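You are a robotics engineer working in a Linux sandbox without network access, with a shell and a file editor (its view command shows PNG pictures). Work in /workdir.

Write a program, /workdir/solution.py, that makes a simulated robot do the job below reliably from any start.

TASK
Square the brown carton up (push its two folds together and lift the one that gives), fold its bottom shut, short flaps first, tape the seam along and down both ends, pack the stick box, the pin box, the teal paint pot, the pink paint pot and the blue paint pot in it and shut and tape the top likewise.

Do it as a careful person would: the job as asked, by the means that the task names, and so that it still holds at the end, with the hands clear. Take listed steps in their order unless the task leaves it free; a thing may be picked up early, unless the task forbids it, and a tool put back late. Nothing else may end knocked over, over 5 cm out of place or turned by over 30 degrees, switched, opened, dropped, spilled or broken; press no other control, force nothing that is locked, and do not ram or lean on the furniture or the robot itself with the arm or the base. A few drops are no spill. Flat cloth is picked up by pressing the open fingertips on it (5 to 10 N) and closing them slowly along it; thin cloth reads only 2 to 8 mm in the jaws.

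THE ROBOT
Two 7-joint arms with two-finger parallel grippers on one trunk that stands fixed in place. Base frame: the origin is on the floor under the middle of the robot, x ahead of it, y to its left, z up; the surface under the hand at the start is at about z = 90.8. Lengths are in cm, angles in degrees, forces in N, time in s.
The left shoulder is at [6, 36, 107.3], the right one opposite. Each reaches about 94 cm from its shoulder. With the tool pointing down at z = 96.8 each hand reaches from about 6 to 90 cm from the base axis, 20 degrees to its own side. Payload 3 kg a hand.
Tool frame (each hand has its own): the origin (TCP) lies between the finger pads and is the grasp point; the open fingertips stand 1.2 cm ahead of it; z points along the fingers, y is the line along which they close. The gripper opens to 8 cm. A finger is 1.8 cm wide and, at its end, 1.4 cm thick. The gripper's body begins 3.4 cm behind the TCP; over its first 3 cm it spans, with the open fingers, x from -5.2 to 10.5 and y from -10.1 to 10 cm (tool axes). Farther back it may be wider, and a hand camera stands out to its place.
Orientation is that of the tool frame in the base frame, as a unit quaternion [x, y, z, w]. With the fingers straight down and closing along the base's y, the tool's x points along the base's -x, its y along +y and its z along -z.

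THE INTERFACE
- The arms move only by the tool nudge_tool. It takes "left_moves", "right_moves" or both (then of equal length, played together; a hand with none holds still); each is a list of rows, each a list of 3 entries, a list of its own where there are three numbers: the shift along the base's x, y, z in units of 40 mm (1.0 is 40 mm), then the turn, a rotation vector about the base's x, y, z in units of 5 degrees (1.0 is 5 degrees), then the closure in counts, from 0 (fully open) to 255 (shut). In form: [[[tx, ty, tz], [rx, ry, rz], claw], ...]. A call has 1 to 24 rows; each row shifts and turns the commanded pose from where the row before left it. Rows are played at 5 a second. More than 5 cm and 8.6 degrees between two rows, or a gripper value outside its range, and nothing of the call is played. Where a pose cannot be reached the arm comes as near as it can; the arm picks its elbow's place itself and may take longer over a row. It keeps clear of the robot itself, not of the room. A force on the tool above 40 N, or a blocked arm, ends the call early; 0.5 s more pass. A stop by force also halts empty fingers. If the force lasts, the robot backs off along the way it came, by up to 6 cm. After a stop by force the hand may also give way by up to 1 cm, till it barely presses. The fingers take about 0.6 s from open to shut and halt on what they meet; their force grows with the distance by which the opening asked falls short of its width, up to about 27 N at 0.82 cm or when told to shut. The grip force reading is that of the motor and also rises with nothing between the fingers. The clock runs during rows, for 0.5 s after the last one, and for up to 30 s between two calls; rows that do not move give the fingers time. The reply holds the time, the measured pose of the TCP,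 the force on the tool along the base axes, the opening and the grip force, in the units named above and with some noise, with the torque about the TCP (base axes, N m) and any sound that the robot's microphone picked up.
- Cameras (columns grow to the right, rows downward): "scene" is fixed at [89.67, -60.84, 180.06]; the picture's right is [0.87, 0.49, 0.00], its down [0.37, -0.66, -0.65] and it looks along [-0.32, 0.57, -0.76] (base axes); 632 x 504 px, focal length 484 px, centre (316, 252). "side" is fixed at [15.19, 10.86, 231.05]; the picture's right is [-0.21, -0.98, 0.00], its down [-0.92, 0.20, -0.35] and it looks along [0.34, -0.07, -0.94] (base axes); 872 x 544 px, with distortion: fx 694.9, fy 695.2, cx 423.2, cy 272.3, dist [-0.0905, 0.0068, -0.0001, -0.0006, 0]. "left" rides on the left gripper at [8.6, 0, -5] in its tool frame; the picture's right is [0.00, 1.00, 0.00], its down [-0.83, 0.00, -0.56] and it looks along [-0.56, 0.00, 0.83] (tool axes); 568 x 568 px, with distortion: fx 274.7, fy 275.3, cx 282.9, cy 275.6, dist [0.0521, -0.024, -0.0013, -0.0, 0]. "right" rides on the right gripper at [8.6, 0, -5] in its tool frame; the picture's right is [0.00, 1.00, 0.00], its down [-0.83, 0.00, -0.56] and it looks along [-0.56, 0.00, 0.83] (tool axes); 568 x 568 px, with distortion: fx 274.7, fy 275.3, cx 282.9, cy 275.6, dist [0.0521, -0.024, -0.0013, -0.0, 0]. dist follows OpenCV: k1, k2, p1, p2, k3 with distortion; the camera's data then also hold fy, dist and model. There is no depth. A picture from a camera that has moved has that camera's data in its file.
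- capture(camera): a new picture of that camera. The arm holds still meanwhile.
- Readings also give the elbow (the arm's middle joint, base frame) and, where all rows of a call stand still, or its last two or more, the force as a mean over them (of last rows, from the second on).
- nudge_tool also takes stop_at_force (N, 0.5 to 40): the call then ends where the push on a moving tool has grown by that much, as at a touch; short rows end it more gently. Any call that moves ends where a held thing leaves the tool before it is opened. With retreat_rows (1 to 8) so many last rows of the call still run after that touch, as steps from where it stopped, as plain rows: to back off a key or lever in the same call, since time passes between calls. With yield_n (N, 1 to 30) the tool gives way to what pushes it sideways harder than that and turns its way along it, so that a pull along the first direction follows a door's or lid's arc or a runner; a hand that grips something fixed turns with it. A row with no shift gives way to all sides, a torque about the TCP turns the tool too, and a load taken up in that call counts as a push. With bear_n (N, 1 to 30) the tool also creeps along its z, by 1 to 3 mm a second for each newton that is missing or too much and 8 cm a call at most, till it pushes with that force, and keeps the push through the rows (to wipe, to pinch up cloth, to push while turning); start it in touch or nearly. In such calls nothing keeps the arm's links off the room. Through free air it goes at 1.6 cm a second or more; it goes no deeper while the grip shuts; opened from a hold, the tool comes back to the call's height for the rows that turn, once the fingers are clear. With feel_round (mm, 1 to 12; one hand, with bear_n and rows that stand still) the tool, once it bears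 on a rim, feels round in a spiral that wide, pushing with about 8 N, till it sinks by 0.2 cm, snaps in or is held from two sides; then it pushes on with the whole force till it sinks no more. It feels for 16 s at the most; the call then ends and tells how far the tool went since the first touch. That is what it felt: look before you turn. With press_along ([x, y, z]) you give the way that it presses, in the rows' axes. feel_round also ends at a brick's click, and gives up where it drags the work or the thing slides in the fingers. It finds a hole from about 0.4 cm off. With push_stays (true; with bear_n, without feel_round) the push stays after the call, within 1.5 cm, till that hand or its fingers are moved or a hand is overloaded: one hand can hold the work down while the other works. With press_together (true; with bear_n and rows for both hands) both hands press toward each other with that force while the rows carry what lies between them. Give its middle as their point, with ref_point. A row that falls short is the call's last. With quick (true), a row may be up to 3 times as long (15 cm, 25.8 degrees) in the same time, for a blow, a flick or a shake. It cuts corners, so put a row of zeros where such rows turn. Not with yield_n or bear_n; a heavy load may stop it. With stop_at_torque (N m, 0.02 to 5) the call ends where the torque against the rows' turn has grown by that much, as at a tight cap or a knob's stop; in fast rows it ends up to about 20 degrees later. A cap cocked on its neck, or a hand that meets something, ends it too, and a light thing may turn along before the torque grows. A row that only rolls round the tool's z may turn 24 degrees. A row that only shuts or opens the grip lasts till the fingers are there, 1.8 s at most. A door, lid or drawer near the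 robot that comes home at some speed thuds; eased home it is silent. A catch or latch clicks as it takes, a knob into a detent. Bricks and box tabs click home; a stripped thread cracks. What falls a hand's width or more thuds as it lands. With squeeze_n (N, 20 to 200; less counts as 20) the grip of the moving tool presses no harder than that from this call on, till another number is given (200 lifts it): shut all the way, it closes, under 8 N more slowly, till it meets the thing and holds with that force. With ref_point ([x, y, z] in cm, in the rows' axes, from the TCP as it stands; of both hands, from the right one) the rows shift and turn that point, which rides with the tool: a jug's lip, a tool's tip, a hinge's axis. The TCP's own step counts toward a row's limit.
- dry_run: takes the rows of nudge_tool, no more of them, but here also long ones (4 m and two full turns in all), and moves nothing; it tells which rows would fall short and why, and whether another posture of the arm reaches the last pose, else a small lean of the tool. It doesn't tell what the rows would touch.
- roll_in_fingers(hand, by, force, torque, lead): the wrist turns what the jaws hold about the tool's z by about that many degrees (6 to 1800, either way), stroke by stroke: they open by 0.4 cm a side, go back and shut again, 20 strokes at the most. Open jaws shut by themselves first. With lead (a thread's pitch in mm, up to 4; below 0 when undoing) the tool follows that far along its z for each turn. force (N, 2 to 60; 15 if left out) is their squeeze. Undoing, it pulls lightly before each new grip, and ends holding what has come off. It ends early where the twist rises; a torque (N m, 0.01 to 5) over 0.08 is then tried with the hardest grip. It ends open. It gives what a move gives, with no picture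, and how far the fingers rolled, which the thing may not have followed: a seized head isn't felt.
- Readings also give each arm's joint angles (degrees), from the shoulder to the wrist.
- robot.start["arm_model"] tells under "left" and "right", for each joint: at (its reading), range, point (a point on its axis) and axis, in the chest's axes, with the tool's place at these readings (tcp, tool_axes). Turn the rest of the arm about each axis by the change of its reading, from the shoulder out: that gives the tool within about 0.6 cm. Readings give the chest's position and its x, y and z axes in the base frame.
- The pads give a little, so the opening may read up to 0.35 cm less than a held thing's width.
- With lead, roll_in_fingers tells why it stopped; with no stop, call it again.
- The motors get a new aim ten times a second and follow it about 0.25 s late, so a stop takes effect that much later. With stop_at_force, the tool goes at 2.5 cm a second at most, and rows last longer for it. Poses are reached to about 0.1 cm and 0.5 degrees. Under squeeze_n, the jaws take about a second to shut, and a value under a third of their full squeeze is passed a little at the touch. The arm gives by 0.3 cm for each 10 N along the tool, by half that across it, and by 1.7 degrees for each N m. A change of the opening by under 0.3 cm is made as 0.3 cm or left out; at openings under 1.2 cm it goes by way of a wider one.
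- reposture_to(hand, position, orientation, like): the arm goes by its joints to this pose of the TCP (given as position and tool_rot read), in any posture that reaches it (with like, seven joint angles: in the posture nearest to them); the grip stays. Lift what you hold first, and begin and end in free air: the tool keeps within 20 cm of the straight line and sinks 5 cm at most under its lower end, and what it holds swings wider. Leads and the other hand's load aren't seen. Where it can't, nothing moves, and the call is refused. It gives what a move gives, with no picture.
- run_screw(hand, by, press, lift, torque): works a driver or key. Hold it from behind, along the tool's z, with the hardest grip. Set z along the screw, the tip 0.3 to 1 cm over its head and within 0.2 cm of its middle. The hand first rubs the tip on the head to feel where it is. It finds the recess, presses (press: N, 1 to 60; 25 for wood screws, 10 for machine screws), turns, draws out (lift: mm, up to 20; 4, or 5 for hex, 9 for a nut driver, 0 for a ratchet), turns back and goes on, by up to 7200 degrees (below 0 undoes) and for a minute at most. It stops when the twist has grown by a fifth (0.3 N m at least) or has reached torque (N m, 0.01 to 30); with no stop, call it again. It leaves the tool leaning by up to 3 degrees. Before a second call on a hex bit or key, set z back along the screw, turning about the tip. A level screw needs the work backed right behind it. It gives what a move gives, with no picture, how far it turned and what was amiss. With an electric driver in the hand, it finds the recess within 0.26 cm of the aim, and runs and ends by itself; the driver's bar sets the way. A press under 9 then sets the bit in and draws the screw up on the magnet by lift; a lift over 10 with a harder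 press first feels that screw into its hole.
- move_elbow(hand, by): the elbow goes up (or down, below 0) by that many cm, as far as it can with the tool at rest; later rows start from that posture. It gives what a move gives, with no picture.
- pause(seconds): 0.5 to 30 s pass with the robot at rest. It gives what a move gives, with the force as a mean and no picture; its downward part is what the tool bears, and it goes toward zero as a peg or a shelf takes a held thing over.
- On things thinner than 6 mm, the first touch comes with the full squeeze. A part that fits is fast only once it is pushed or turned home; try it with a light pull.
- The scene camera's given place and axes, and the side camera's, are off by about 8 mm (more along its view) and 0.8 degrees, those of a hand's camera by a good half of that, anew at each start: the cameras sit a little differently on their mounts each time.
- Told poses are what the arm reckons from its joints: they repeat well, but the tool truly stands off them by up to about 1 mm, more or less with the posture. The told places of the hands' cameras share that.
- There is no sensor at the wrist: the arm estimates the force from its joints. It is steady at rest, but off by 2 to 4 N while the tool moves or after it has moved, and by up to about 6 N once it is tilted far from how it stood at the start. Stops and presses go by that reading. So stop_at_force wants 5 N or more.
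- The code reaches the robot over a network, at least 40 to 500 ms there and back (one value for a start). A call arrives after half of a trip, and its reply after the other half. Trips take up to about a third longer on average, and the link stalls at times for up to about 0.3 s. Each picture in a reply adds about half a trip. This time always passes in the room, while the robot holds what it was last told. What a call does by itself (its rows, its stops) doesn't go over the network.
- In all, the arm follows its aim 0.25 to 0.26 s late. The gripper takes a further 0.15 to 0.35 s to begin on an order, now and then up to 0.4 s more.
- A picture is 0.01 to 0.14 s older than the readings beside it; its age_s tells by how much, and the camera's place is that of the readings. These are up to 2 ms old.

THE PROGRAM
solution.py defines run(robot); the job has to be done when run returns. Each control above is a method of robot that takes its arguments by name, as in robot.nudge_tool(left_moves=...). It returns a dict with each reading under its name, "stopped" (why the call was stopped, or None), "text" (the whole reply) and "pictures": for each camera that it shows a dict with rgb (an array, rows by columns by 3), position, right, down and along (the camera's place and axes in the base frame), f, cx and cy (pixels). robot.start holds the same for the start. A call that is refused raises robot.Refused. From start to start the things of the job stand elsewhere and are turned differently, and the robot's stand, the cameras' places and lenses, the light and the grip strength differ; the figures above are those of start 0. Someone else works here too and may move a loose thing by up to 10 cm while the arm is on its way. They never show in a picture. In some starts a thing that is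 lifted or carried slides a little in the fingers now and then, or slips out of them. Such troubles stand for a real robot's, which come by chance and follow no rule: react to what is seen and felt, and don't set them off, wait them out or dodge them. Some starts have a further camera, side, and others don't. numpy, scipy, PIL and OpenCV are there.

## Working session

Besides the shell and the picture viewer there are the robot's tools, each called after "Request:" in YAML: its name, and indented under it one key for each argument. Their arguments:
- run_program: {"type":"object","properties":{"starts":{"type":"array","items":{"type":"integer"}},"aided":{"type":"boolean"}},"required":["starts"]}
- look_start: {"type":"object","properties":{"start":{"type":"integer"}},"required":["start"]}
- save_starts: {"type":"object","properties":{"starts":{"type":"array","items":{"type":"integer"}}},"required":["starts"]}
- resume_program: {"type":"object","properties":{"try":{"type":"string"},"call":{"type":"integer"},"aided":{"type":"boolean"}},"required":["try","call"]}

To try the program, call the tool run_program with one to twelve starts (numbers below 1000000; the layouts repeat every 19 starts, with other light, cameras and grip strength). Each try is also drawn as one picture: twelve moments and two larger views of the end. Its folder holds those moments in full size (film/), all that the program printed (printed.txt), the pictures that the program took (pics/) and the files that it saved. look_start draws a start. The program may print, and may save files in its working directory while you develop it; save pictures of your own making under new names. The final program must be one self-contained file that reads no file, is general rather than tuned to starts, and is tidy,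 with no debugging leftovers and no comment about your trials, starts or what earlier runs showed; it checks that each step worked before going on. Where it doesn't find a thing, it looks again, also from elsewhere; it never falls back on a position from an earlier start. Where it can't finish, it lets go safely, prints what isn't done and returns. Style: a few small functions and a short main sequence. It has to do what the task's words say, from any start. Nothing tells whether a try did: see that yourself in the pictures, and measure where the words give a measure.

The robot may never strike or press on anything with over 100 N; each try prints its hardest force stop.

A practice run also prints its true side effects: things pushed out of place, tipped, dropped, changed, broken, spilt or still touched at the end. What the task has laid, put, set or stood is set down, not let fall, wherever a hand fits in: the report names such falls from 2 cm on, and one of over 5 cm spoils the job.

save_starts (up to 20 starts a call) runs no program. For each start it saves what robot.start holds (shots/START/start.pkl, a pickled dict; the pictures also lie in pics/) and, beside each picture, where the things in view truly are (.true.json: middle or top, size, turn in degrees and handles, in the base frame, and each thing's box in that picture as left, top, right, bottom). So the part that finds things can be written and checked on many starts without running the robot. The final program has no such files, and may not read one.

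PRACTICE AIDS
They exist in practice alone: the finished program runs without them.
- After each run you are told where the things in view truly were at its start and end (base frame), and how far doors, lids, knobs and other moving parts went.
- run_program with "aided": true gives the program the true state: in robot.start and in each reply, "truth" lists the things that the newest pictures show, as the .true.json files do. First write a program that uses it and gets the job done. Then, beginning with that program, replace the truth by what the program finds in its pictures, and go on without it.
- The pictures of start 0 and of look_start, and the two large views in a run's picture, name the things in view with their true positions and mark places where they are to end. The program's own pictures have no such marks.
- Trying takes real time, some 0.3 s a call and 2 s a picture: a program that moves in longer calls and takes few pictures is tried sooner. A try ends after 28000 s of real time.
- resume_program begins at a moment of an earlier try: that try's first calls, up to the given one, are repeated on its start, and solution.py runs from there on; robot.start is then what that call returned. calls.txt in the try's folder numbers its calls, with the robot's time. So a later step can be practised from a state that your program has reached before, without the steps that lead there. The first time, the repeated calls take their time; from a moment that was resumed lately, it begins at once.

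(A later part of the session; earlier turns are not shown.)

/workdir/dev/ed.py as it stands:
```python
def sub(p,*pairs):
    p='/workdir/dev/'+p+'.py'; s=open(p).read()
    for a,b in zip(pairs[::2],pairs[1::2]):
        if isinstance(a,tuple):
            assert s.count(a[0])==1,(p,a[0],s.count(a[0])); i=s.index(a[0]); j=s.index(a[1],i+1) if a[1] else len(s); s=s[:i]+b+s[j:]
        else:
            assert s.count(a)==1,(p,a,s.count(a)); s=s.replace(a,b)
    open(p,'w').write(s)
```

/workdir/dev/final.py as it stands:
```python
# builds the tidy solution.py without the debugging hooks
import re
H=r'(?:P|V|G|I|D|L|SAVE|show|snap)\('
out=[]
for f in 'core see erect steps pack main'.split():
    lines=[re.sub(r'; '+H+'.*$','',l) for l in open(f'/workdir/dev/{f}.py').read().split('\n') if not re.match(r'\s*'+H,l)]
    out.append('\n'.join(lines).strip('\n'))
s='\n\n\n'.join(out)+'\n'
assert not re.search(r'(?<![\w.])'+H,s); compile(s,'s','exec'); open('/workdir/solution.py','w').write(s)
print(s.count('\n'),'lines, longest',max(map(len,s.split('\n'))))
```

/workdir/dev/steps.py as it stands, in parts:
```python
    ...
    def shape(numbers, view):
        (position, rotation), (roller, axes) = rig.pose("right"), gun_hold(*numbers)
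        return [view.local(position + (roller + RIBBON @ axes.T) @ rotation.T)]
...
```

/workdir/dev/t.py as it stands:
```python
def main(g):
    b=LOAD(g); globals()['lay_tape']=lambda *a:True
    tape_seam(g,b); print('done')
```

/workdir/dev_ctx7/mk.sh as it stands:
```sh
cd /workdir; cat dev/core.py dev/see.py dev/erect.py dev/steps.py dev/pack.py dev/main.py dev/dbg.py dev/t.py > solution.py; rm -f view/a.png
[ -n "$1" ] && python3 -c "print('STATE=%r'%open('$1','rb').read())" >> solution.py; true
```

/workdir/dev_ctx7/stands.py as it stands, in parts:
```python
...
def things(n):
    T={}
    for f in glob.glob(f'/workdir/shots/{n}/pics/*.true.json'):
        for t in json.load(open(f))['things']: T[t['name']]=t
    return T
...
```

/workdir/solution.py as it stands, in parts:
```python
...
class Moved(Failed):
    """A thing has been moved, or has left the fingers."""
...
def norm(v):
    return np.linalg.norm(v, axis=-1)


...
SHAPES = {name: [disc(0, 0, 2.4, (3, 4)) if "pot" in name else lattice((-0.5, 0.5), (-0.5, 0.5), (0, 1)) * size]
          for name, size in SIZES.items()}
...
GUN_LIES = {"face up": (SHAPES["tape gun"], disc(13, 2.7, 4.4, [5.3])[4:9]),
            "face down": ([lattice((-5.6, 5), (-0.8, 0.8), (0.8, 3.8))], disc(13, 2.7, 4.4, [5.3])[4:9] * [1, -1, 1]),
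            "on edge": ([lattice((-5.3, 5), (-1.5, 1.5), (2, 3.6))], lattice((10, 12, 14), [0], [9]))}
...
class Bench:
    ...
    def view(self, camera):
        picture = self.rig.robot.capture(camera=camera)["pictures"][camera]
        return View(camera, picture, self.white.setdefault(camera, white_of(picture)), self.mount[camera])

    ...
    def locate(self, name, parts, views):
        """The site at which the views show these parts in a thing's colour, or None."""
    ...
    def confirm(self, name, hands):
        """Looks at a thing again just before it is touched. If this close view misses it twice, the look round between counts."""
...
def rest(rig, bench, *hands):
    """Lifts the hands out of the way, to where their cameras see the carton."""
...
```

```bash
cd /workdir && grep "see tape\|on gun\|dragged\|tape \[" runs/085_start123/log.txt | head -20 | cut -c1-150
```

```text
  see tape gun [ 62.2 -10.9 -69.5] 0.92 err [ 0.08 -0.06]
on gun 1169.2  (67.3, -4.6, 96.9, 176.0, 90) [-0.5, -1.7, 3.3] [-6.0, 0.6, 13.0] 7.99 0.0  r[-0.03, 0.02, 0.66]
dragged 1172.9  (67.3, -4.6, 96.9, 176.0, 90) [-0.2, -1.5, 1.7] [-6.1, 4.9, 14.0] 7.99 0.0  r[-0.06, 0.4, 0.65]
  see tape gun [ 66.3 -19.3 -70.3] 0.97 err [ 4.19 -8.5 ]
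  see tape gun [ 66.7 -20.6 112.4] 0.74 err [ 0.41 -1.35]
  see tape gun [ 66.3 -19.3 -70.3] 0.97 err [-0.02 -0.08]
  see tape gun [ 66.7 -20.5 112.3] 0.74 err [ 0.36 -1.34]
  see tape gun [ 66.3 -19.3 -70.3] 0.97 err [ 0.01 -0.09]
  see tape gun [ 66.7 -20.5 112.3] 0.72 err [ 0.39 -1.35]
  see tape gun [ 66.3 -19.3 -70.3] 0.97 err [-0.   -0.09]
  see tape gun [ 66.4 -19.1 -70.7] 0.72 err [0.08 0.15]
tape [0.62 0.64 0.69]
tape [0.66 0.66 0.69]
```

```bash
cd /workdir && cat > /tmp/e.py <<'E'
from ed import sub
sub('see',('    def confirm(self','def rest('),'''    def confirm(self, name, hands):
        """Looks at a thing again just before it is touched. A site that this close view doubts holds if a look round upholds it."""
        def unmoved(site):
            return site and norm(site.at - before.at) < 1.5 and ("pot" in name or abs(site.yaw - before.yaw) < 6)
        self.sought, before = name, self.things[name]
        parts = GUN_LIES["face down"][0] if name == "tape gun" and self.lie != "face up" else SHAPES[name]
        now = self.locate(name, parts, [self.view(hand) for hand in hands])
        if unmoved(now):
            self.things[name] = now
        elif not unmoved(self.doubted):
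            self.things[name], self.doubted = now or before, before
            raise Moved(f"the {name} isn't where it was")
        return self.things[name]


''',"self.sought, self.missed = None, False","self.sought, self.doubted = None, None")
sub('dbg',"b.missed=False;","b.doubted=None;")
E
sh dev/py.sh /tmp/e.py; cp dev/t_all.py dev/t.py; sh dev/mk.sh; sh dev/py.sh dev/plan.py 2>&1 | grep -c . ; sh dev/py.sh dev/plan.py 2>&1 | grep "FAIL\|LOOP\|Error"; python3 dev/final.py; cp solution.py keep/tidy_086.py
```

```text
22
1458 lines, longest 144
```

Request:
run_program:
  starts: [143,144,145,146,147]

```text
start 143: the program ran to its end; ended at 1067 s after 449 calls; force stops 0; side effects: none; picture: runs/086_start143/film.png
truly, at the start (base frame, cm): brown carton middle [67.0, 8.3, 91.3], turned -80.0 degrees; stick box middle [86.8, 45.0, 92.5], turned 30.0 degrees; brown carton inside top [62.6, 7.5, 100.0], turned -80.0 degrees; pin box middle [70.5, 34.5, 92.9], turned -56.0 degrees; teal paint pot middle [56.8, 49.8, 93.1], turned -87.0 degrees; pink paint pot middle [57.3, 30.1, 93.1], turned -28.0 degrees; blue paint pot middle [64.2, -32.6, 93.1], turned -161.0 degrees; brown carton back bottom flap middle [60.7, -10.0, 92.3], turned to 0.0 degrees (shut 90.0, open 0.0); brown carton back wall middle [69.9, -8.4, 92.3], turned to 178.0 degrees (shut 90.0, open 0.0); brown carton right bottom flap middle [61.6, -13.4, 91.6], turned to -0.0 degrees (shut 90.0, open 0.0); brown carton right wall middle [70.5, -11.9, 91.6], turned to 2.0 degrees (shut 90.0, open 0.0); brown carton front bottom flap middle [57.8, 6.7, 91.3], turned to 0.0 degrees (shut 90.0, open 0.0); brown carton back top flap middle [79.1, -6.8, 92.3], turned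 to 0.0 degrees (shut 90.0, open 0.0); brown carton left bottom flap middle [57.5, 10.2, 92.0], turned to 0.0 degrees (shut 90.0, open 0.0); brown carton left wall middle [66.4, 11.8, 92.0], turned to 2.0 degrees (shut 90.0, open 0.0); brown carton right top flap middle [79.4, -10.4, 91.6], turned to -0.0 degrees (shut 90.0, open 0.0)
truly, at the end (base frame, cm): brown carton middle [65.4, -7.2, 96.3], turned 173.0 degrees; stick box middle [66.3, 1.7, 92.9], turned -98.0 degrees; brown carton inside top [66.4, 1.4, 91.9], turned 173.0 degrees; pin box middle [57.8, 6.4, 93.6], turned 79.0 degrees; teal paint pot middle [56.6, -0.4, 93.8], turned -17.0 degrees; pink paint pot middle [74.6, -3.0, 93.8], turned 57.0 degrees; brown carton front top flap middle [65.9, -2.9, 101.4], turned to 90.2 degrees (shut 90.0, open 0.0); brown carton back top flap middle [66.5, 5.8, 101.4], turned to 90.3 degrees (shut 90.0, open 0.0); brown carton right top flap middle [58.4, 2.5, 101.0], turned to 90.0 degrees (shut 90.0, open 0.0); brown carton back wall middle [67.0, 10.1, 96.3], turned to 91.7 degrees (shut 90.0, open 0.0); brown carton left top flap middle [74.0, 0.4, 101.0], turned to 90.0 degrees (shut 90.0, open 0.0); brown carton right wall middle [54.1, 2.9, 96.3], turned to 88.3 degrees (shut 90.0, open 0.0); brown carton front bottom flap middle [65.9, -2.9, 91.3], turned to 90.0 degrees (shut 90.0, open 0.0); brown carton back bottom flap middle [66.5, 5.8, 91.3], turned to 90.0 degrees (shut 90.0, open 0.0); brown carton left wall middle [78.3, 0.0, 96.3], turned to 88.3 degrees (shut 90.0, open 0.0); brown carton left bottom flap middle [74.0, 0.4, 91.7], turned to 89.7 degrees (shut 90.0, open 0.0)
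truly, parts that move: brown carton back bottom flap turns from 90 (shut) to 0 (open) degrees: 0 at the start, -0.3 to 90.3 on the way, 90 at the end; brown carton back wall turns from 90 (shut) to 0 (open) degrees: 178 at the start, 85.6 to 178 on the way, 91.7 at the end; brown carton right bottom flap turns from 90 (shut) to 0 (open) degrees: -0 at the start, -0 to 128.2 on the way, 89.7 at the end; brown carton right wall turns from 90 (shut) to 0 (open) degrees: 2 at the start, 2 to 94.4 on the way, 88.3 at the end; brown carton front bottom flap turns from 90 (shut) to 0 (open) degrees: 0 at the start, -0.5 to 90.3 on the way, 90 at the end; brown carton back top flap turns from 90 (shut) to 0 (open) degrees: 0 at the start, -6.9 to 90.3 on the way, 90.3 at the end; brown carton left bottom flap turns from 90 (shut) to 0 (open) degrees: 0 at the start, -0.7 to 130.9 on the way, 89.7 at the end; brown carton left wall turns from 90 (shut) to 0 (open) degrees: 2 at the start, 2 to 94.4 on the way, 88.3 at the end
The carton is packed and taped.

start 144: the program ran to its end; ended at 1031 s after 479 calls; force stops 0; side effects: none; picture: runs/086_start144/film.png
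truly, at the start (base frame, cm): brown carton middle [71.9, 5.8, 90.7], turned -86.0 degrees; stick box middle [93.8, 32.5, 91.9], turned 37.0 degrees; brown carton inside top [67.5, 5.5, 99.3], turned -86.0 degrees; pin box middle [75.9, 24.3, 92.3], turned 107.0 degrees; teal paint pot middle [60.0, 23.8, 92.5], turned 29.0 degrees; pink paint pot middle [77.8, 44.0, 92.5], turned -175.0 degrees; blue paint pot middle [59.4, -30.3, 92.5], turned -74.0 degrees; brown carton back bottom flap middle [63.9, -11.9, 91.7], turned to 0.0 degrees (shut 90.0, open 0.0); brown carton right bottom flap middle [64.5, -15.3, 91.0], turned to -0.0 degrees (shut 90.0, open 0.0); brown carton back wall middle [73.2, -11.1, 91.7], turned to 178.0 degrees (shut 90.0, open 0.0); brown carton right wall middle [73.5, -14.7, 91.0], turned to 2.0 degrees (shut 90.0, open 0.0); brown carton front bottom flap middle [62.6, 5.1, 90.7], turned to 0.0 degrees (shut 90.0, open 0.0); brown carton left bottom flap middle [62.7, 8.6, 91.4], turned to 0.0 degrees (shut 90.0, open 0.0); brown carton back top flap middle [82.6, -10.4, 91.7], turned to 0.0 degrees (shut 90.0, open 0.0); brown carton left wall middle [71.7, 9.3, 91.4], turned to 2.0 degrees (shut 90.0, open 0.0); brown carton right top flap middle [82.4, -14.0, 91.0], turned to -0.0 degrees (shut 90.0, open 0.0)
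truly, at the end (base frame, cm): brown carton middle [64.7, -12.3, 95.7], turned 169.0 degrees; stick box middle [66.2, -3.8, 92.2], turned -100.0 degrees; brown carton inside top [66.4, -3.8, 91.3], turned 169.0 degrees; pin box middle [56.7, -5.5, 93.0], turned 79.0 degrees; teal paint pot middle [74.4, -8.8, 93.2], turned 109.0 degrees; pink paint pot middle [58.0, 1.0, 93.2], turned -150.0 degrees; blue paint pot middle [75.3, -2.1, 93.2], turned -137.0 degrees; brown carton front top flap middle [65.5, -8.1, 100.8], turned to 90.2 degrees (shut 90.0, open 0.0); brown carton back top flap middle [66.8, 0.5, 100.8], turned to 90.3 degrees (shut 90.0, open 0.0); brown carton right top flap middle [58.4, -2.2, 100.4], turned to 90.0 degrees (shut 90.0, open 0.0); brown carton back wall middle [67.6, 4.8, 95.7], turned to 91.5 degrees (shut 90.0, open 0.0); brown carton left top flap middle [73.9, -5.4, 100.4], turned to 90.0 degrees (shut 90.0, open 0.0); brown carton right wall middle [54.2, -1.5, 95.7], turned to 88.5 degrees (shut 90.0, open 0.0); brown carton front bottom flap middle [65.5, -8.1, 90.7], turned to 90.0 degrees (shut 90.0, open 0.0); brown carton back bottom flap middle [66.8, 0.5, 90.7], turned to 90.0 degrees (shut 90.0, open 0.0); brown carton left wall middle [78.1, -6.1, 95.7], turned to 88.5 degrees (shut 90.0, open 0.0)
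truly, parts that move: brown carton back bottom flap turns from 90 (shut) to 0 (open) degrees: 0 at the start, -0.1 to 90.3 on the way, 90 at the end; brown carton right bottom flap turns from 90 (shut) to 0 (open) degrees: -0 at the start, -0.5 to 128.5 on the way, 89.7 at the end; brown carton back wall turns from 90 (shut) to 0 (open) degrees: 178 at the start, 86 to 178 on the way, 91.5 at the end; brown carton right wall turns from 90 (shut) to 0 (open) degrees: 2 at the start, 2 to 94 on the way, 88.5 at the end; brown carton front bottom flap turns from 90 (shut) to 0 (open) degrees: 0 at the start, -0.2 to 90.3 on the way, 90 at the end; brown carton left bottom flap turns from 90 (shut) to 0 (open) degrees: 0 at the start, -1.2 to 129.9 on the way, 89.7 at the end; brown carton back top flap turns from 90 (shut) to 0 (open) degrees: 0 at the start, -6.9 to 90.3 on the way, 90.3 at the end; brown carton left wall turns from 90 (shut) to 0 (open) degrees: 2 at the start, 2 to 94 on the way, 88.5 at the end
Looking again: stopped in row 19 (right hand): the held thing left the tool; the commanded pose is now the measured one.
The carton is packed and taped.

start 145: the program ran to its end; ended at 1119 s after 479 calls; force stops 0; side effects: none; picture: runs/086_start145/film.png
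truly, at the start (base frame, cm): brown carton middle [73.4, 5.6, 91.0], turned -92.0 degrees; stick box middle [76.5, 46.0, 92.2], turned -47.0 degrees; brown carton inside top [68.9, 5.7, 99.6], turned -92.0 degrees; pin box middle [58.1, 50.3, 92.6], turned -114.0 degrees; teal paint pot middle [56.6, -2.6, 92.8], turned -56.0 degrees; pink paint pot middle [84.2, 23.8, 92.8], turned -4.0 degrees; blue paint pot middle [53.0, -28.2, 92.8], turned 51.0 degrees; brown carton back bottom flap middle [63.5, -11.1, 91.9], turned to 0.0 degrees (shut 90.0, open 0.0); brown carton right bottom flap middle [63.8, -14.6, 91.3], turned to -0.0 degrees (shut 90.0, open 0.0); brown carton back wall middle [72.9, -11.4, 91.9], turned to 178.0 degrees (shut 90.0, open 0.0); brown carton right wall middle [72.7, -14.9, 91.3], turned to 2.0 degrees (shut 90.0, open 0.0); brown carton front bottom flap middle [64.0, 5.9, 91.0], turned to 0.0 degrees (shut 90.0, open 0.0); brown carton back top flap middle [82.2, -11.7, 91.9], turned to 0.0 degrees (shut 90.0, open 0.0); brown carton left bottom flap middle [64.5, 9.4, 91.7], turned to 0.0 degrees (shut 90.0, open 0.0); brown carton right top flap middle [81.7, -15.2, 91.3], turned to -0.0 degrees (shut 90.0, open 0.0); brown carton left wall middle [73.5, 9.1, 91.7], turned to 2.0 degrees (shut 90.0, open 0.0)
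truly, at the end (base frame, cm): brown carton middle [65.0, -10.4, 96.0], turned 171.0 degrees; stick box middle [66.1, -1.5, 92.5], turned 81.0 degrees; brown carton inside top [66.4, -1.8, 91.6], turned 171.0 degrees; pin box middle [56.7, -3.8, 93.3], turned -99.0 degrees; teal paint pot middle [74.4, -6.6, 93.5], turned -140.0 degrees; pink paint pot middle [57.9, 3.0, 93.5], turned 75.0 degrees; brown carton front top flap middle [65.7, -6.1, 101.1], turned to 90.2 degrees (shut 90.0, open 0.0); brown carton back top flap middle [66.7, 2.6, 101.1], turned to 90.3 degrees (shut 90.0, open 0.0); brown carton right top flap middle [58.4, -0.4, 100.7], turned to 90.0 degrees (shut 90.0, open 0.0); brown carton back wall middle [67.4, 6.9, 96.0], turned to 91.5 degrees (shut 90.0, open 0.0); brown carton left top flap middle [73.9, -3.1, 100.7], turned to 90.0 degrees (shut 90.0, open 0.0); brown carton right wall middle [54.2, 0.2, 96.0], turned to 88.5 degrees (shut 90.0, open 0.0); brown carton front bottom flap middle [65.7, -6.1, 91.0], turned to 90.0 degrees (shut 90.0, open 0.0); brown carton back bottom flap middle [66.7, 2.6, 91.0], turned to 90.0 degrees (shut 90.0, open 0.0); brown carton left wall middle [78.2, -3.7, 96.0], turned to 88.5 degrees (shut 90.0, open 0.0); blue tape gun middle [75.3, -33.2, 93.7], turned 6.0 degrees
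truly, parts that move: brown carton back bottom flap turns from 90 (shut) to 0 (open) degrees: 0 at the start, 0 to 90.3 on the way, 90 at the end; brown carton right bottom flap turns from 90 (shut) to 0 (open) degrees: -0 at the start, -0.3 to 129 on the way, 89.7 at the end; brown carton back wall turns from 90 (shut) to 0 (open) degrees: 178 at the start, 85.6 to 178 on the way, 91.5 at the end; brown carton right wall turns from 90 (shut) to 0 (open) degrees: 2 at the start, 2 to 94.4 on the way, 88.5 at the end; brown carton front bottom flap turns from 90 (shut) to 0 (open) degrees: 0 at the start, 0 to 90.3 on the way, 90 at the end; brown carton back top flap turns from 90 (shut) to 0 (open) degrees: 0 at the start, -6.7 to 90.3 on the way, 90.3 at the end; brown carton left bottom flap turns from 90 (shut) to 0 (open) degrees: 0 at the start, -1.1 to 128.6 on the way, 89.7 at the end; brown carton right top flap turns from 90 (shut) to 0 (open) degrees: -0 at the start, -0.2 to 129.9 on the way, 90 at the end
The carton is packed and taped.

start 146: the program ran to its end; ended at 1033 s after 451 calls; force stops 0; side effects: none; picture: runs/086_start146/film.png
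truly, at the start (base frame, cm): stick box middle [82.4, 38.3, 93.0], turned -45.0 degrees; brown carton inside top [72.2, 7.8, 100.5], turned -104.0 degrees; pin box middle [85.1, 25.9, 93.4], turned -170.0 degrees; teal paint pot middle [57.8, 42.4, 93.6], turned 75.0 degrees; pink paint pot middle [52.2, 25.1, 93.6], turned 46.0 degrees; blue paint pot middle [60.1, -41.1, 93.6], turned 88.0 degrees; brown carton back bottom flap middle [63.4, -7.5, 92.8], turned to 0.0 degrees (shut 90.0, open 0.0); brown carton right bottom flap middle [62.9, -11.0, 92.1], turned to -0.0 degrees (shut 90.0, open 0.0); brown carton back wall middle [72.5, -9.8, 92.8], turned to 178.0 degrees (shut 90.0, open 0.0); brown carton right wall middle [71.6, -13.2, 92.1], turned to 2.0 degrees (shut 90.0, open 0.0); brown carton front bottom flap middle [67.4, 9.0, 91.8], turned to 0.0 degrees (shut 90.0, open 0.0); brown carton left bottom flap middle [68.6, 12.3, 92.5], turned to 0.0 degrees (shut 90.0, open 0.0); brown carton back top flap middle [81.6, -12.0, 92.8], turned to 0.0 degrees (shut 90.0, open 0.0); brown carton right top flap middle [80.4, -15.3, 92.1], turned to -0.0 degrees (shut 90.0, open 0.0); brown carton left wall middle [77.3, 10.2, 92.5], turned to 2.0 degrees (shut 90.0, open 0.0)
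truly, at the end (base frame, cm): brown carton middle [64.8, -12.4, 96.9], turned 169.0 degrees; stick box middle [66.1, -3.6, 93.4], turned 79.0 degrees; brown carton inside top [66.4, -3.9, 92.4], turned 169.0 degrees; pin box middle [56.6, -5.6, 94.1], turned 81.0 degrees; teal paint pot middle [57.8, 1.4, 94.3], turned -42.0 degrees; pink paint pot middle [74.3, -8.5, 94.3], turned 123.0 degrees; blue paint pot middle [75.5, -2.4, 94.3], turned -14.0 degrees; brown carton front top flap middle [65.6, -8.1, 101.9], turned to 90.2 degrees (shut 90.0, open 0.0); brown carton back top flap middle [66.9, 0.5, 101.9], turned to 90.3 degrees (shut 90.0, open 0.0); brown carton right top flap middle [58.5, -2.2, 101.5], turned to 90.0 degrees (shut 90.0, open 0.0); brown carton back wall middle [67.7, 4.8, 96.9], turned to 91.5 degrees (shut 90.0, open 0.0); brown carton left top flap middle [73.9, -5.4, 101.5], turned to 90.0 degrees (shut 90.0, open 0.0); brown carton right wall middle [54.3, -1.5, 96.9], turned to 88.5 degrees (shut 90.0, open 0.0); brown carton front bottom flap middle [65.6, -8.1, 91.8], turned to 90.0 degrees (shut 90.0, open 0.0); brown carton back bottom flap middle [66.9, 0.5, 91.8], turned to 90.0 degrees (shut 90.0, open 0.0); brown carton left wall middle [78.2, -6.1, 96.9], turned to 88.5 degrees (shut 90.0, open 0.0)
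truly, parts that move: brown carton back bottom flap turns from 90 (shut) to 0 (open) degrees: 0 at the start, -0.1 to 90.3 on the way, 90 at the end; brown carton right bottom flap turns from 90 (shut) to 0 (open) degrees: -0 at the start, -0.3 to 130.3 on the way, 89.7 at the end; brown carton back wall turns from 90 (shut) to 0 (open) degrees: 178 at the start, 86.4 to 178 on the way, 91.5 at the end; brown carton right wall turns from 90 (shut) to 0 (open) degrees: 2 at the start, 2 to 93.6 on the way, 88.5 at the end; brown carton front bottom flap turns from 90 (shut) to 0 (open) degrees: 0 at the start, -0.1 to 90.3 on the way, 90 at the end; brown carton left bottom flap turns from 90 (shut) to 0 (open) degrees: 0 at the start, -0.6 to 128.1 on the way, 89.7 at the end; brown carton back top flap turns from 90 (shut) to 0 (open) degrees: 0 at the start, -6.8 to 90.3 on the way, 90.3 at the end; brown carton right top flap turns from 90 (shut) to 0 (open) degrees: -0 at the start, -1 to 128.6 on the way, 90 at the end
The carton is packed and taped.

start 147: the program ran to its end; ended at 1093 s after 454 calls; force stops 0; side effects: none; picture: runs/086_start147/film.png
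truly, at the start (base frame, cm): brown carton middle [72.2, 2.3, 90.9], turned -84.0 degrees; stick box middle [79.1, 23.7, 92.1], turned -13.0 degrees; brown carton inside top [67.7, 1.8, 99.5], turned -84.0 degrees; pin box middle [74.9, 42.4, 92.5], turned -73.0 degrees; teal paint pot middle [63.3, 44.1, 92.7], turned 149.0 degrees; pink paint pot middle [58.2, 32.7, 92.7], turned 35.0 degrees; blue paint pot middle [55.7, -29.9, 92.7], turned 30.0 degrees; brown carton back bottom flap middle [64.6, -15.6, 91.8], turned to 0.0 degrees (shut 90.0, open 0.0); brown carton front bottom flap middle [62.8, 1.3, 90.9], turned to 0.0 degrees (shut 90.0, open 0.0); brown carton left bottom flap middle [62.9, 4.8, 91.5], turned to 0.0 degrees (shut 90.0, open 0.0); brown carton right bottom flap middle [65.4, -19.0, 91.2], turned to -0.0 degrees (shut 90.0, open 0.0); brown carton back wall middle [73.9, -14.6, 91.8], turned to 178.0 degrees (shut 90.0, open 0.0); brown carton left wall middle [71.8, 5.8, 91.5], turned to 2.0 degrees (shut 90.0, open 0.0); brown carton right wall middle [74.3, -18.1, 91.2], turned to 2.0 degrees (shut 90.0, open 0.0); brown carton back top flap middle [83.3, -13.6, 91.8], turned to 0.0 degrees (shut 90.0, open 0.0); brown carton front top flap middle [81.5, 3.3, 90.9], turned to 0.0 degrees (shut 90.0, open 0.0)
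truly, at the end (base frame, cm): brown carton middle [65.0, -11.7, 95.9], turned 170.0 degrees; stick box middle [66.0, -3.0, 92.4], turned -101.0 degrees; brown carton inside top [66.5, -3.1, 91.5], turned 170.0 degrees; pin box middle [56.8, -4.9, 93.2], turned -100.0 degrees; teal paint pot middle [74.3, -7.7, 93.4], turned 179.0 degrees; blue paint pot middle [75.7, -1.6, 93.4], turned -71.0 degrees; brown carton front top flap middle [65.7, -7.4, 101.0], turned to 90.2 degrees (shut 90.0, open 0.0); brown carton back top flap middle [66.7, 1.3, 101.0], turned to 90.3 degrees (shut 90.0, open 0.0); brown carton right top flap middle [58.5, -1.6, 100.6], turned to 90.0 degrees (shut 90.0, open 0.0); brown carton back wall middle [67.5, 5.5, 95.9], turned to 91.7 degrees (shut 90.0, open 0.0); brown carton left top flap middle [74.0, -4.5, 100.6], turned to 90.0 degrees (shut 90.0, open 0.0); brown carton right wall middle [54.2, -1.0, 95.9], turned to 88.3 degrees (shut 90.0, open 0.0); brown carton front bottom flap middle [65.7, -7.4, 90.9], turned to 90.0 degrees (shut 90.0, open 0.0); brown carton back bottom flap middle [66.7, 1.3, 90.9], turned to 90.0 degrees (shut 90.0, open 0.0); brown carton left wall middle [78.2, -5.1, 95.9], turned to 88.3 degrees (shut 90.0, open 0.0); blue tape gun middle [77.4, -34.5, 93.6], turned 10.0 degrees
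truly, parts that move: brown carton back bottom flap turns from 90 (shut) to 0 (open) degrees: 0 at the start, -0.5 to 90.3 on the way, 90 at the end; brown carton front bottom flap turns from 90 (shut) to 0 (open) degrees: 0 at the start, -0.2 to 90.3 on the way, 90 at the end; brown carton left bottom flap turns from 90 (shut) to 0 (open) degrees: 0 at the start, -0.3 to 128.8 on the way, 89.7 at the end; brown carton right bottom flap turns from 90 (shut) to 0 (open) degrees: -0 at the start, -0.4 to 129.3 on the way, 89.7 at the end; brown carton back wall turns from 90 (shut) to 0 (open) degrees: 178 at the start, 85.9 to 178 on the way, 91.7 at the end; brown carton left wall turns from 90 (shut) to 0 (open) degrees: 2 at the start, 2 to 94.1 on the way, 88.3 at the end; brown carton right wall turns from 90 (shut) to 0 (open) degrees: 2 at the start, 2 to 94.1 on the way, 88.3 at the end; brown carton back top flap turns from 90 (shut) to 0 (open) degrees: 0 at the start, -6.7 to 90.3 on the way, 90.3 at the end
The carton is packed and taped.
```

```bash
cd /workdir; ls runs | tail -12; ls runs/086_start143 runs/086_start143/film; cmp solution.py keep/tidy_086.py && echo same; wc solution.py
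```

```text
083_start141
083_start142
084_start123
084_start142
084_start25
084_start64
085_start123
086_start143
086_start144
086_start145
086_start146
086_start147
runs/086_start143:
calls.txt
film
film.png
pics
printed.txt
solution.py

runs/086_start143/film:
00_0s.png
01_42s.png
02_87s.png
03_120s.png
04_170s.png
05_249s.png
06_346s.png
07_488s.png
08_678s.png
09_793s.png
10_928s.png
11_1067s.png
same
 1458  8837 72434 solution.py
```

View /workdir/runs/086_start143/film.png

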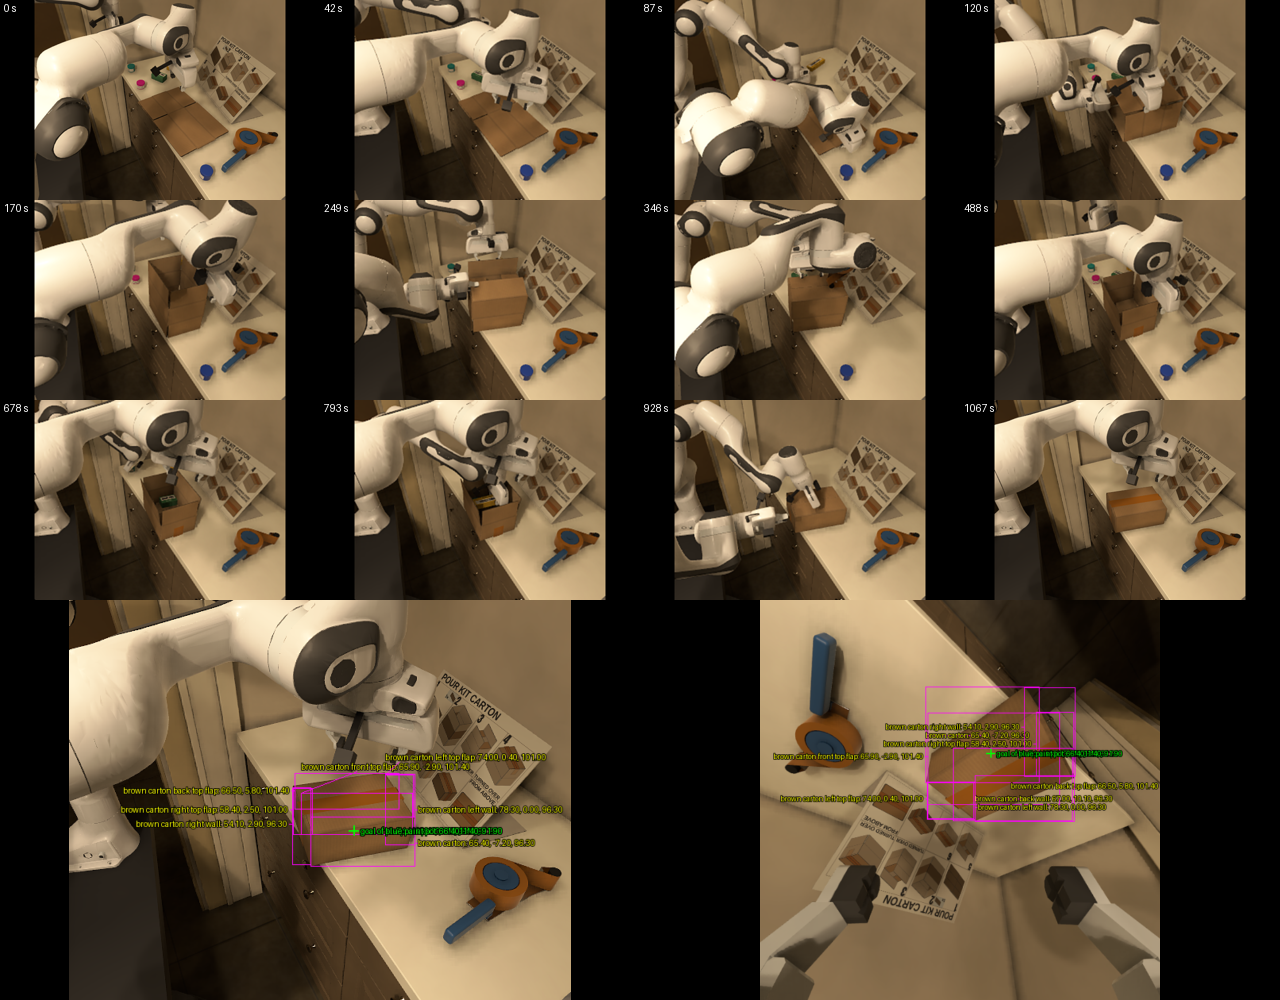

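```bash
cd /workdir; for s in 143 144 145 146 147; do echo "== $s"; cat runs/086_start$s/printed.txt; tail -2 runs/086_start$s/calls.txt; ls runs/086_start$s/pics | tail -4; done; cat dev/walls.py | head -60; cat dev/scenes.py
```

```text
== 143
The carton is packed and taped.
448 1066.8 s capture
449 1067.1 s capture
502_left.json
502_left.png
503_right.json
503_right.png
== 144
Looking again: stopped in row 19 (right hand): the held thing left the tool; the commanded pose is now the measured one.
The carton is packed and taped.
478 1030.5 s capture
479 1030.6 s capture
533_left.json
533_left.png
534_right.json
534_right.png
== 145
The carton is packed and taped.
478 1118.9 s capture
479 1119.2 s capture
534_left.json
534_left.png
535_right.json
535_right.png
== 146
The carton is packed and taped.
450 1032.8 s capture
451 1033.0 s capture
504_left.json
504_left.png
505_right.json
505_right.png
== 147
The carton is packed and taped.
453 1092.4 s capture
454 1092.7 s capture
509_left.json
509_left.png
510_right.json
510_right.png
# rectified end walls: walls.py pkl pic1 pic2 ...
from vis import *
import solution as S
from fake import Fake
S.STATE=open(sys.argv[1],'rb').read(); g=Rig(Fake(n=29)); b=LOAD(g); ims=[]
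for f in sys.argv[2:]:
    p=pic(f); h=f.split('_')[-1][:-4]; v=View(h,p,0,b.mount.get(h,np.zeros(6))); s=np.sign(b.foot.local(v.at)[1])
    x,z=np.meshgrid(np.arange(-10,10,.05),np.arange(12,-2,-.05)); im=sample(p['rgb'][...,::-1].copy(),v.pixels(v.local(b.foot.world(np.dstack([x,0*x+12.35*s,z])))))
    im=np.uint8(np.clip(im*(150/np.median(im[...,2])),0,255))
    for k in range(0,11,2): cv2.putText(im,'- %d'%k,(0,int((12-k)*20)+4),0,.4,(255,0,0))
    ims.append(im)
cv2.imwrite('/workdir/view/a.png',np.hstack(ims))
import cv2,glob,sys,numpy as np
f=sorted(glob.glob('/workdir/runs/%s*/pics/*scene.png'%sys.argv[1]),key=lambda f:int(f.split('/')[-1].split('_')[0]))[1:]
ims=[cv2.resize(cv2.imread(k)[200:,200:],(288,203),interpolation=cv2.INTER_AREA) for k in f]; ims+=[ims[0]*0]*(-len(ims)%5)
cv2.imwrite('/workdir/view/a.png',np.vstack([np.hstack(ims[i:i+5]) for i in range(0,len(ims),5)]))
```

```bash
cd /workdir; for s in 143 144 145 146 147; do ls runs/086_start$s/pics/*.png | sort -t/ -k4 -n | tail -8 | xargs -n1 basename | tr '\n' ' '; echo; done; cat dev/main.py; cat dev/mont.py
```

```text
452_left.png 453_right.png 456_right.png 463_left.png 465_left.png 467_left.png 502_left.png 503_right.png 
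482_left.png 483_right.png 486_right.png 493_left.png 495_left.png 497_left.png 533_left.png 534_right.png 
484_left.png 485_right.png 488_right.png 495_left.png 498_left.png 500_left.png 534_left.png 535_right.png 
453_left.png 454_right.png 457_right.png 464_left.png 466_left.png 468_left.png 504_left.png 505_right.png 
457_left.png 458_right.png 461_right.png 469_left.png 471_left.png 473_left.png 509_left.png 510_right.png 


# ---------------------------------------------------------------- the job

def erect(rig, bench):
    heights = cycle((0.8, 0.95, 0.65))
    rest(rig, bench)
    keep_at(rig, bench, lambda rig, bench: make_room(rig, bench) and square_up(rig, bench, next(heights)))
    stand_up(rig, bench)


def fold_shut(rig, bench):
    fold_short_flaps(rig, bench); SAVE(bench,'creased')
    turn_carton(rig, bench, taping_site(bench)); SAVE(bench,'turned')
    fold_long_flaps(rig, bench)


def turn_upright(rig, bench):
    turn_over(rig, bench); SAVE(bench,'over')
    turn_carton(rig, bench, packing_site(bench), flare=35)


def pack(rig, bench):
    keep_at(rig, bench, pack_one)


STEPS = [("finding the things", survey), ("squaring the carton up", erect),
         ("folding the bottom shut", fold_shut), ("taping the bottom", tape_seam),
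         ("turning the carton upright", turn_upright), ("packing the things", pack),
         ("folding the top shut", fold_shut), ("taping the top", tape_seam)]


def give_up(rig, bench):
    """Lowers what the hands hold till it rests on something, and lets go."""
    holding = [hand for hand in HANDS if not rig.opening[hand] and rig.width(hand) > 0.15]
    with suppress(Failed, rig.robot.Refused):
        if holding:
            drop = min(rig.aim[hand][0][2] for hand in holding) - bench.top - 2
            rig.move(**{hand: [lifted(rig.aim[hand], -drop)] for hand in holding}, step=0.5, touch=8)
    with suppress(Failed, rig.robot.Refused):
        let_go(rig)


def run(robot):
    rig = Rig(robot)
    bench = Bench(rig)
    for index, (_, step) in enumerate(STEPS):
        try:
            step(rig, bench)
        except (Failed, robot.Refused) as trouble:
            print(f"Stopped: {trouble}. Not done: " + ", ".join(what for what, _ in STEPS[index:]) + ".")
            give_up(rig, bench)
            return
    print("The carton is packed and taped.")
import sys, cv2, numpy as np
def mont(files, out, cols, scale=1.0, labels=None):
    ims=[]
    for i,f in enumerate(files):
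        im=cv2.imread(f) if isinstance(f,str) else f
        if im is None: continue
        im=cv2.resize(im,None,fx=scale,fy=scale,interpolation=cv2.INTER_AREA if scale<1 else cv2.INTER_CUBIC)
        lab=labels[i] if labels else (f[-32:] if isinstance(f,str) else str(i))
        cv2.putText(im,lab,(3,14),cv2.FONT_HERSHEY_SIMPLEX,0.45,(0,255,255),1)
        ims.append(im)
    h=max(i.shape[0] for i in ims); w=max(i.shape[1] for i in ims)
    rows=(len(ims)+cols-1)//cols
    M=np.zeros((rows*h,cols*w,3),np.uint8)
    for i,im in enumerate(ims):
        r,c=divmod(i,cols); M[r*h:r*h+im.shape[0],c*w:c*w+im.shape[1]]=im
    cv2.imwrite(out,M)
if __name__=='__main__':
    mont(sys.argv[4:],sys.argv[1],int(sys.argv[2]),float(sys.argv[3]))
```

```bash
cd /workdir; cat > dev/ends.py <<'E'
# ends.py NNN : last film frame + last two hand pictures of each try
import cv2,glob,sys,numpy as np
rows=[]
for d in sorted(glob.glob('/workdir/runs/%s_*'%sys.argv[1])):
    if len(sys.argv)>2 and d.split('start')[-1] not in sys.argv[2:]: continue
    p=sorted(glob.glob(d+'/pics/*.png'),key=lambda f:int(f.split('/')[-1].split('_')[0]))[-2:]
    f=cv2.imread(sorted(glob.glob(d+'/film/*.png'))[-1]); h,w=f.shape[:2]
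    ims=[cv2.resize(f[h//5:,w//2-2*h//5+w//8:w//2+2*h//5+w//8],(330,330),interpolation=cv2.INTER_AREA)]+[cv2.resize(cv2.imread(k)[:400,84:484],(330,330),interpolation=cv2.INTER_AREA) for k in p]
    cv2.putText(ims[0],d.split('start')[-1],(3,16),0,.6,(0,255,255),2)
    rows.append(np.vstack(ims))
cv2.imwrite('/workdir/view/a.png',np.hstack(rows))
E
python3 dev/ends.py 086
```

```text
(no output)
```

View /workdir/view/a.png

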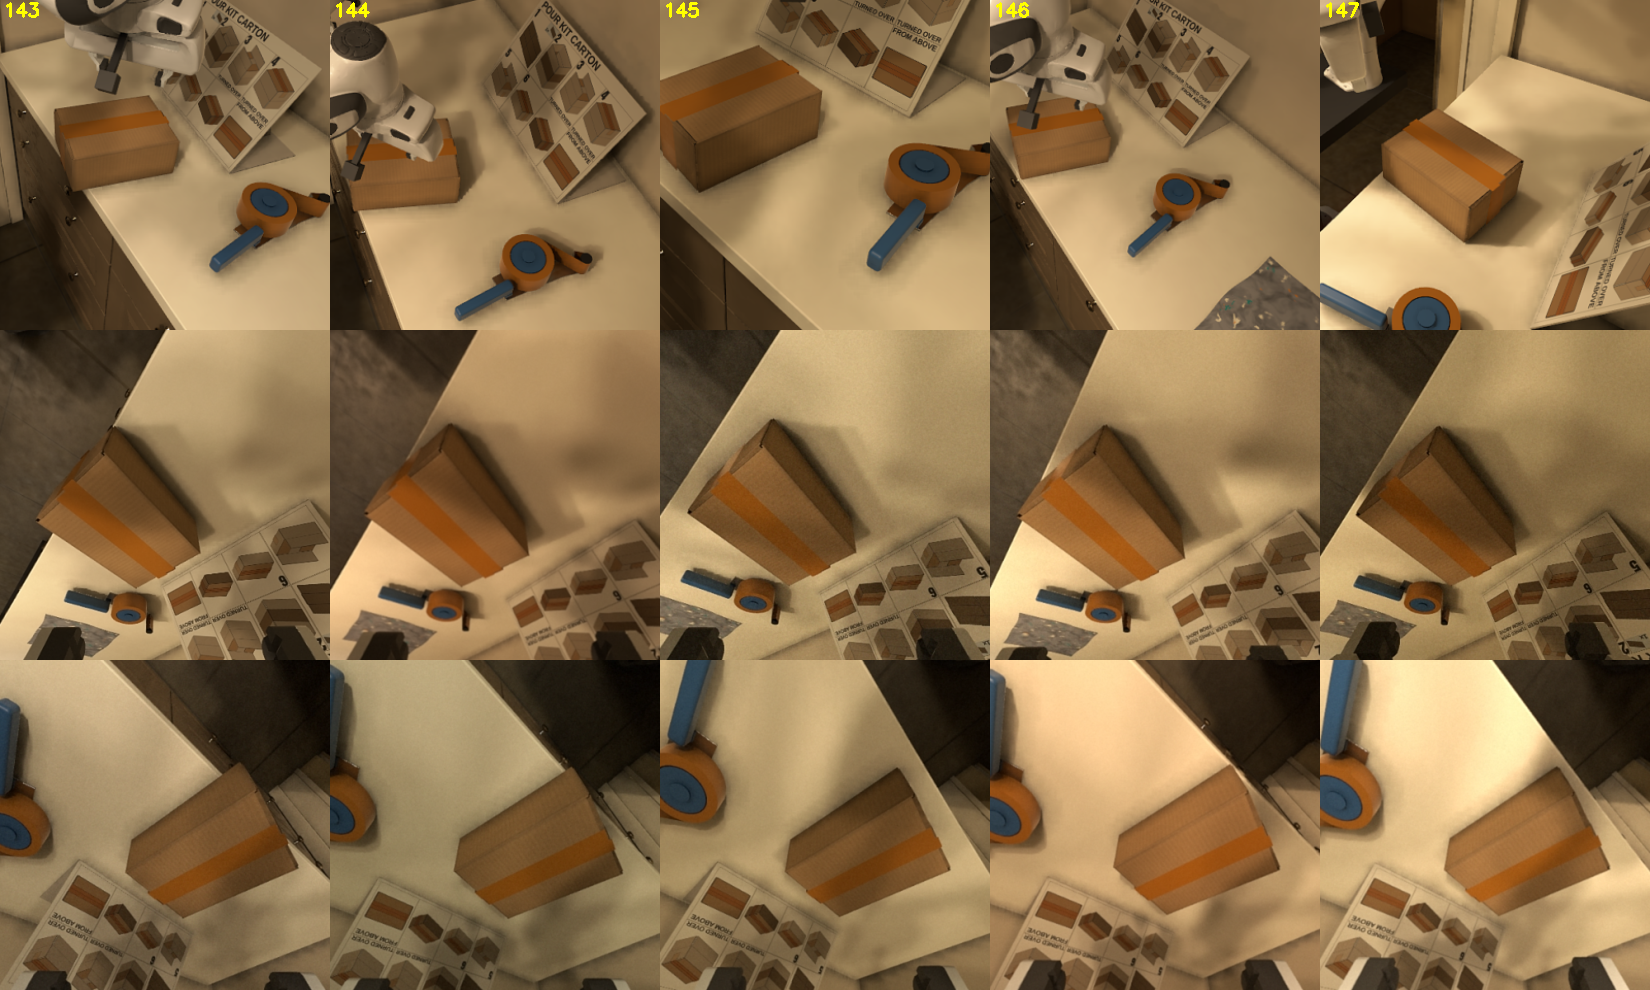

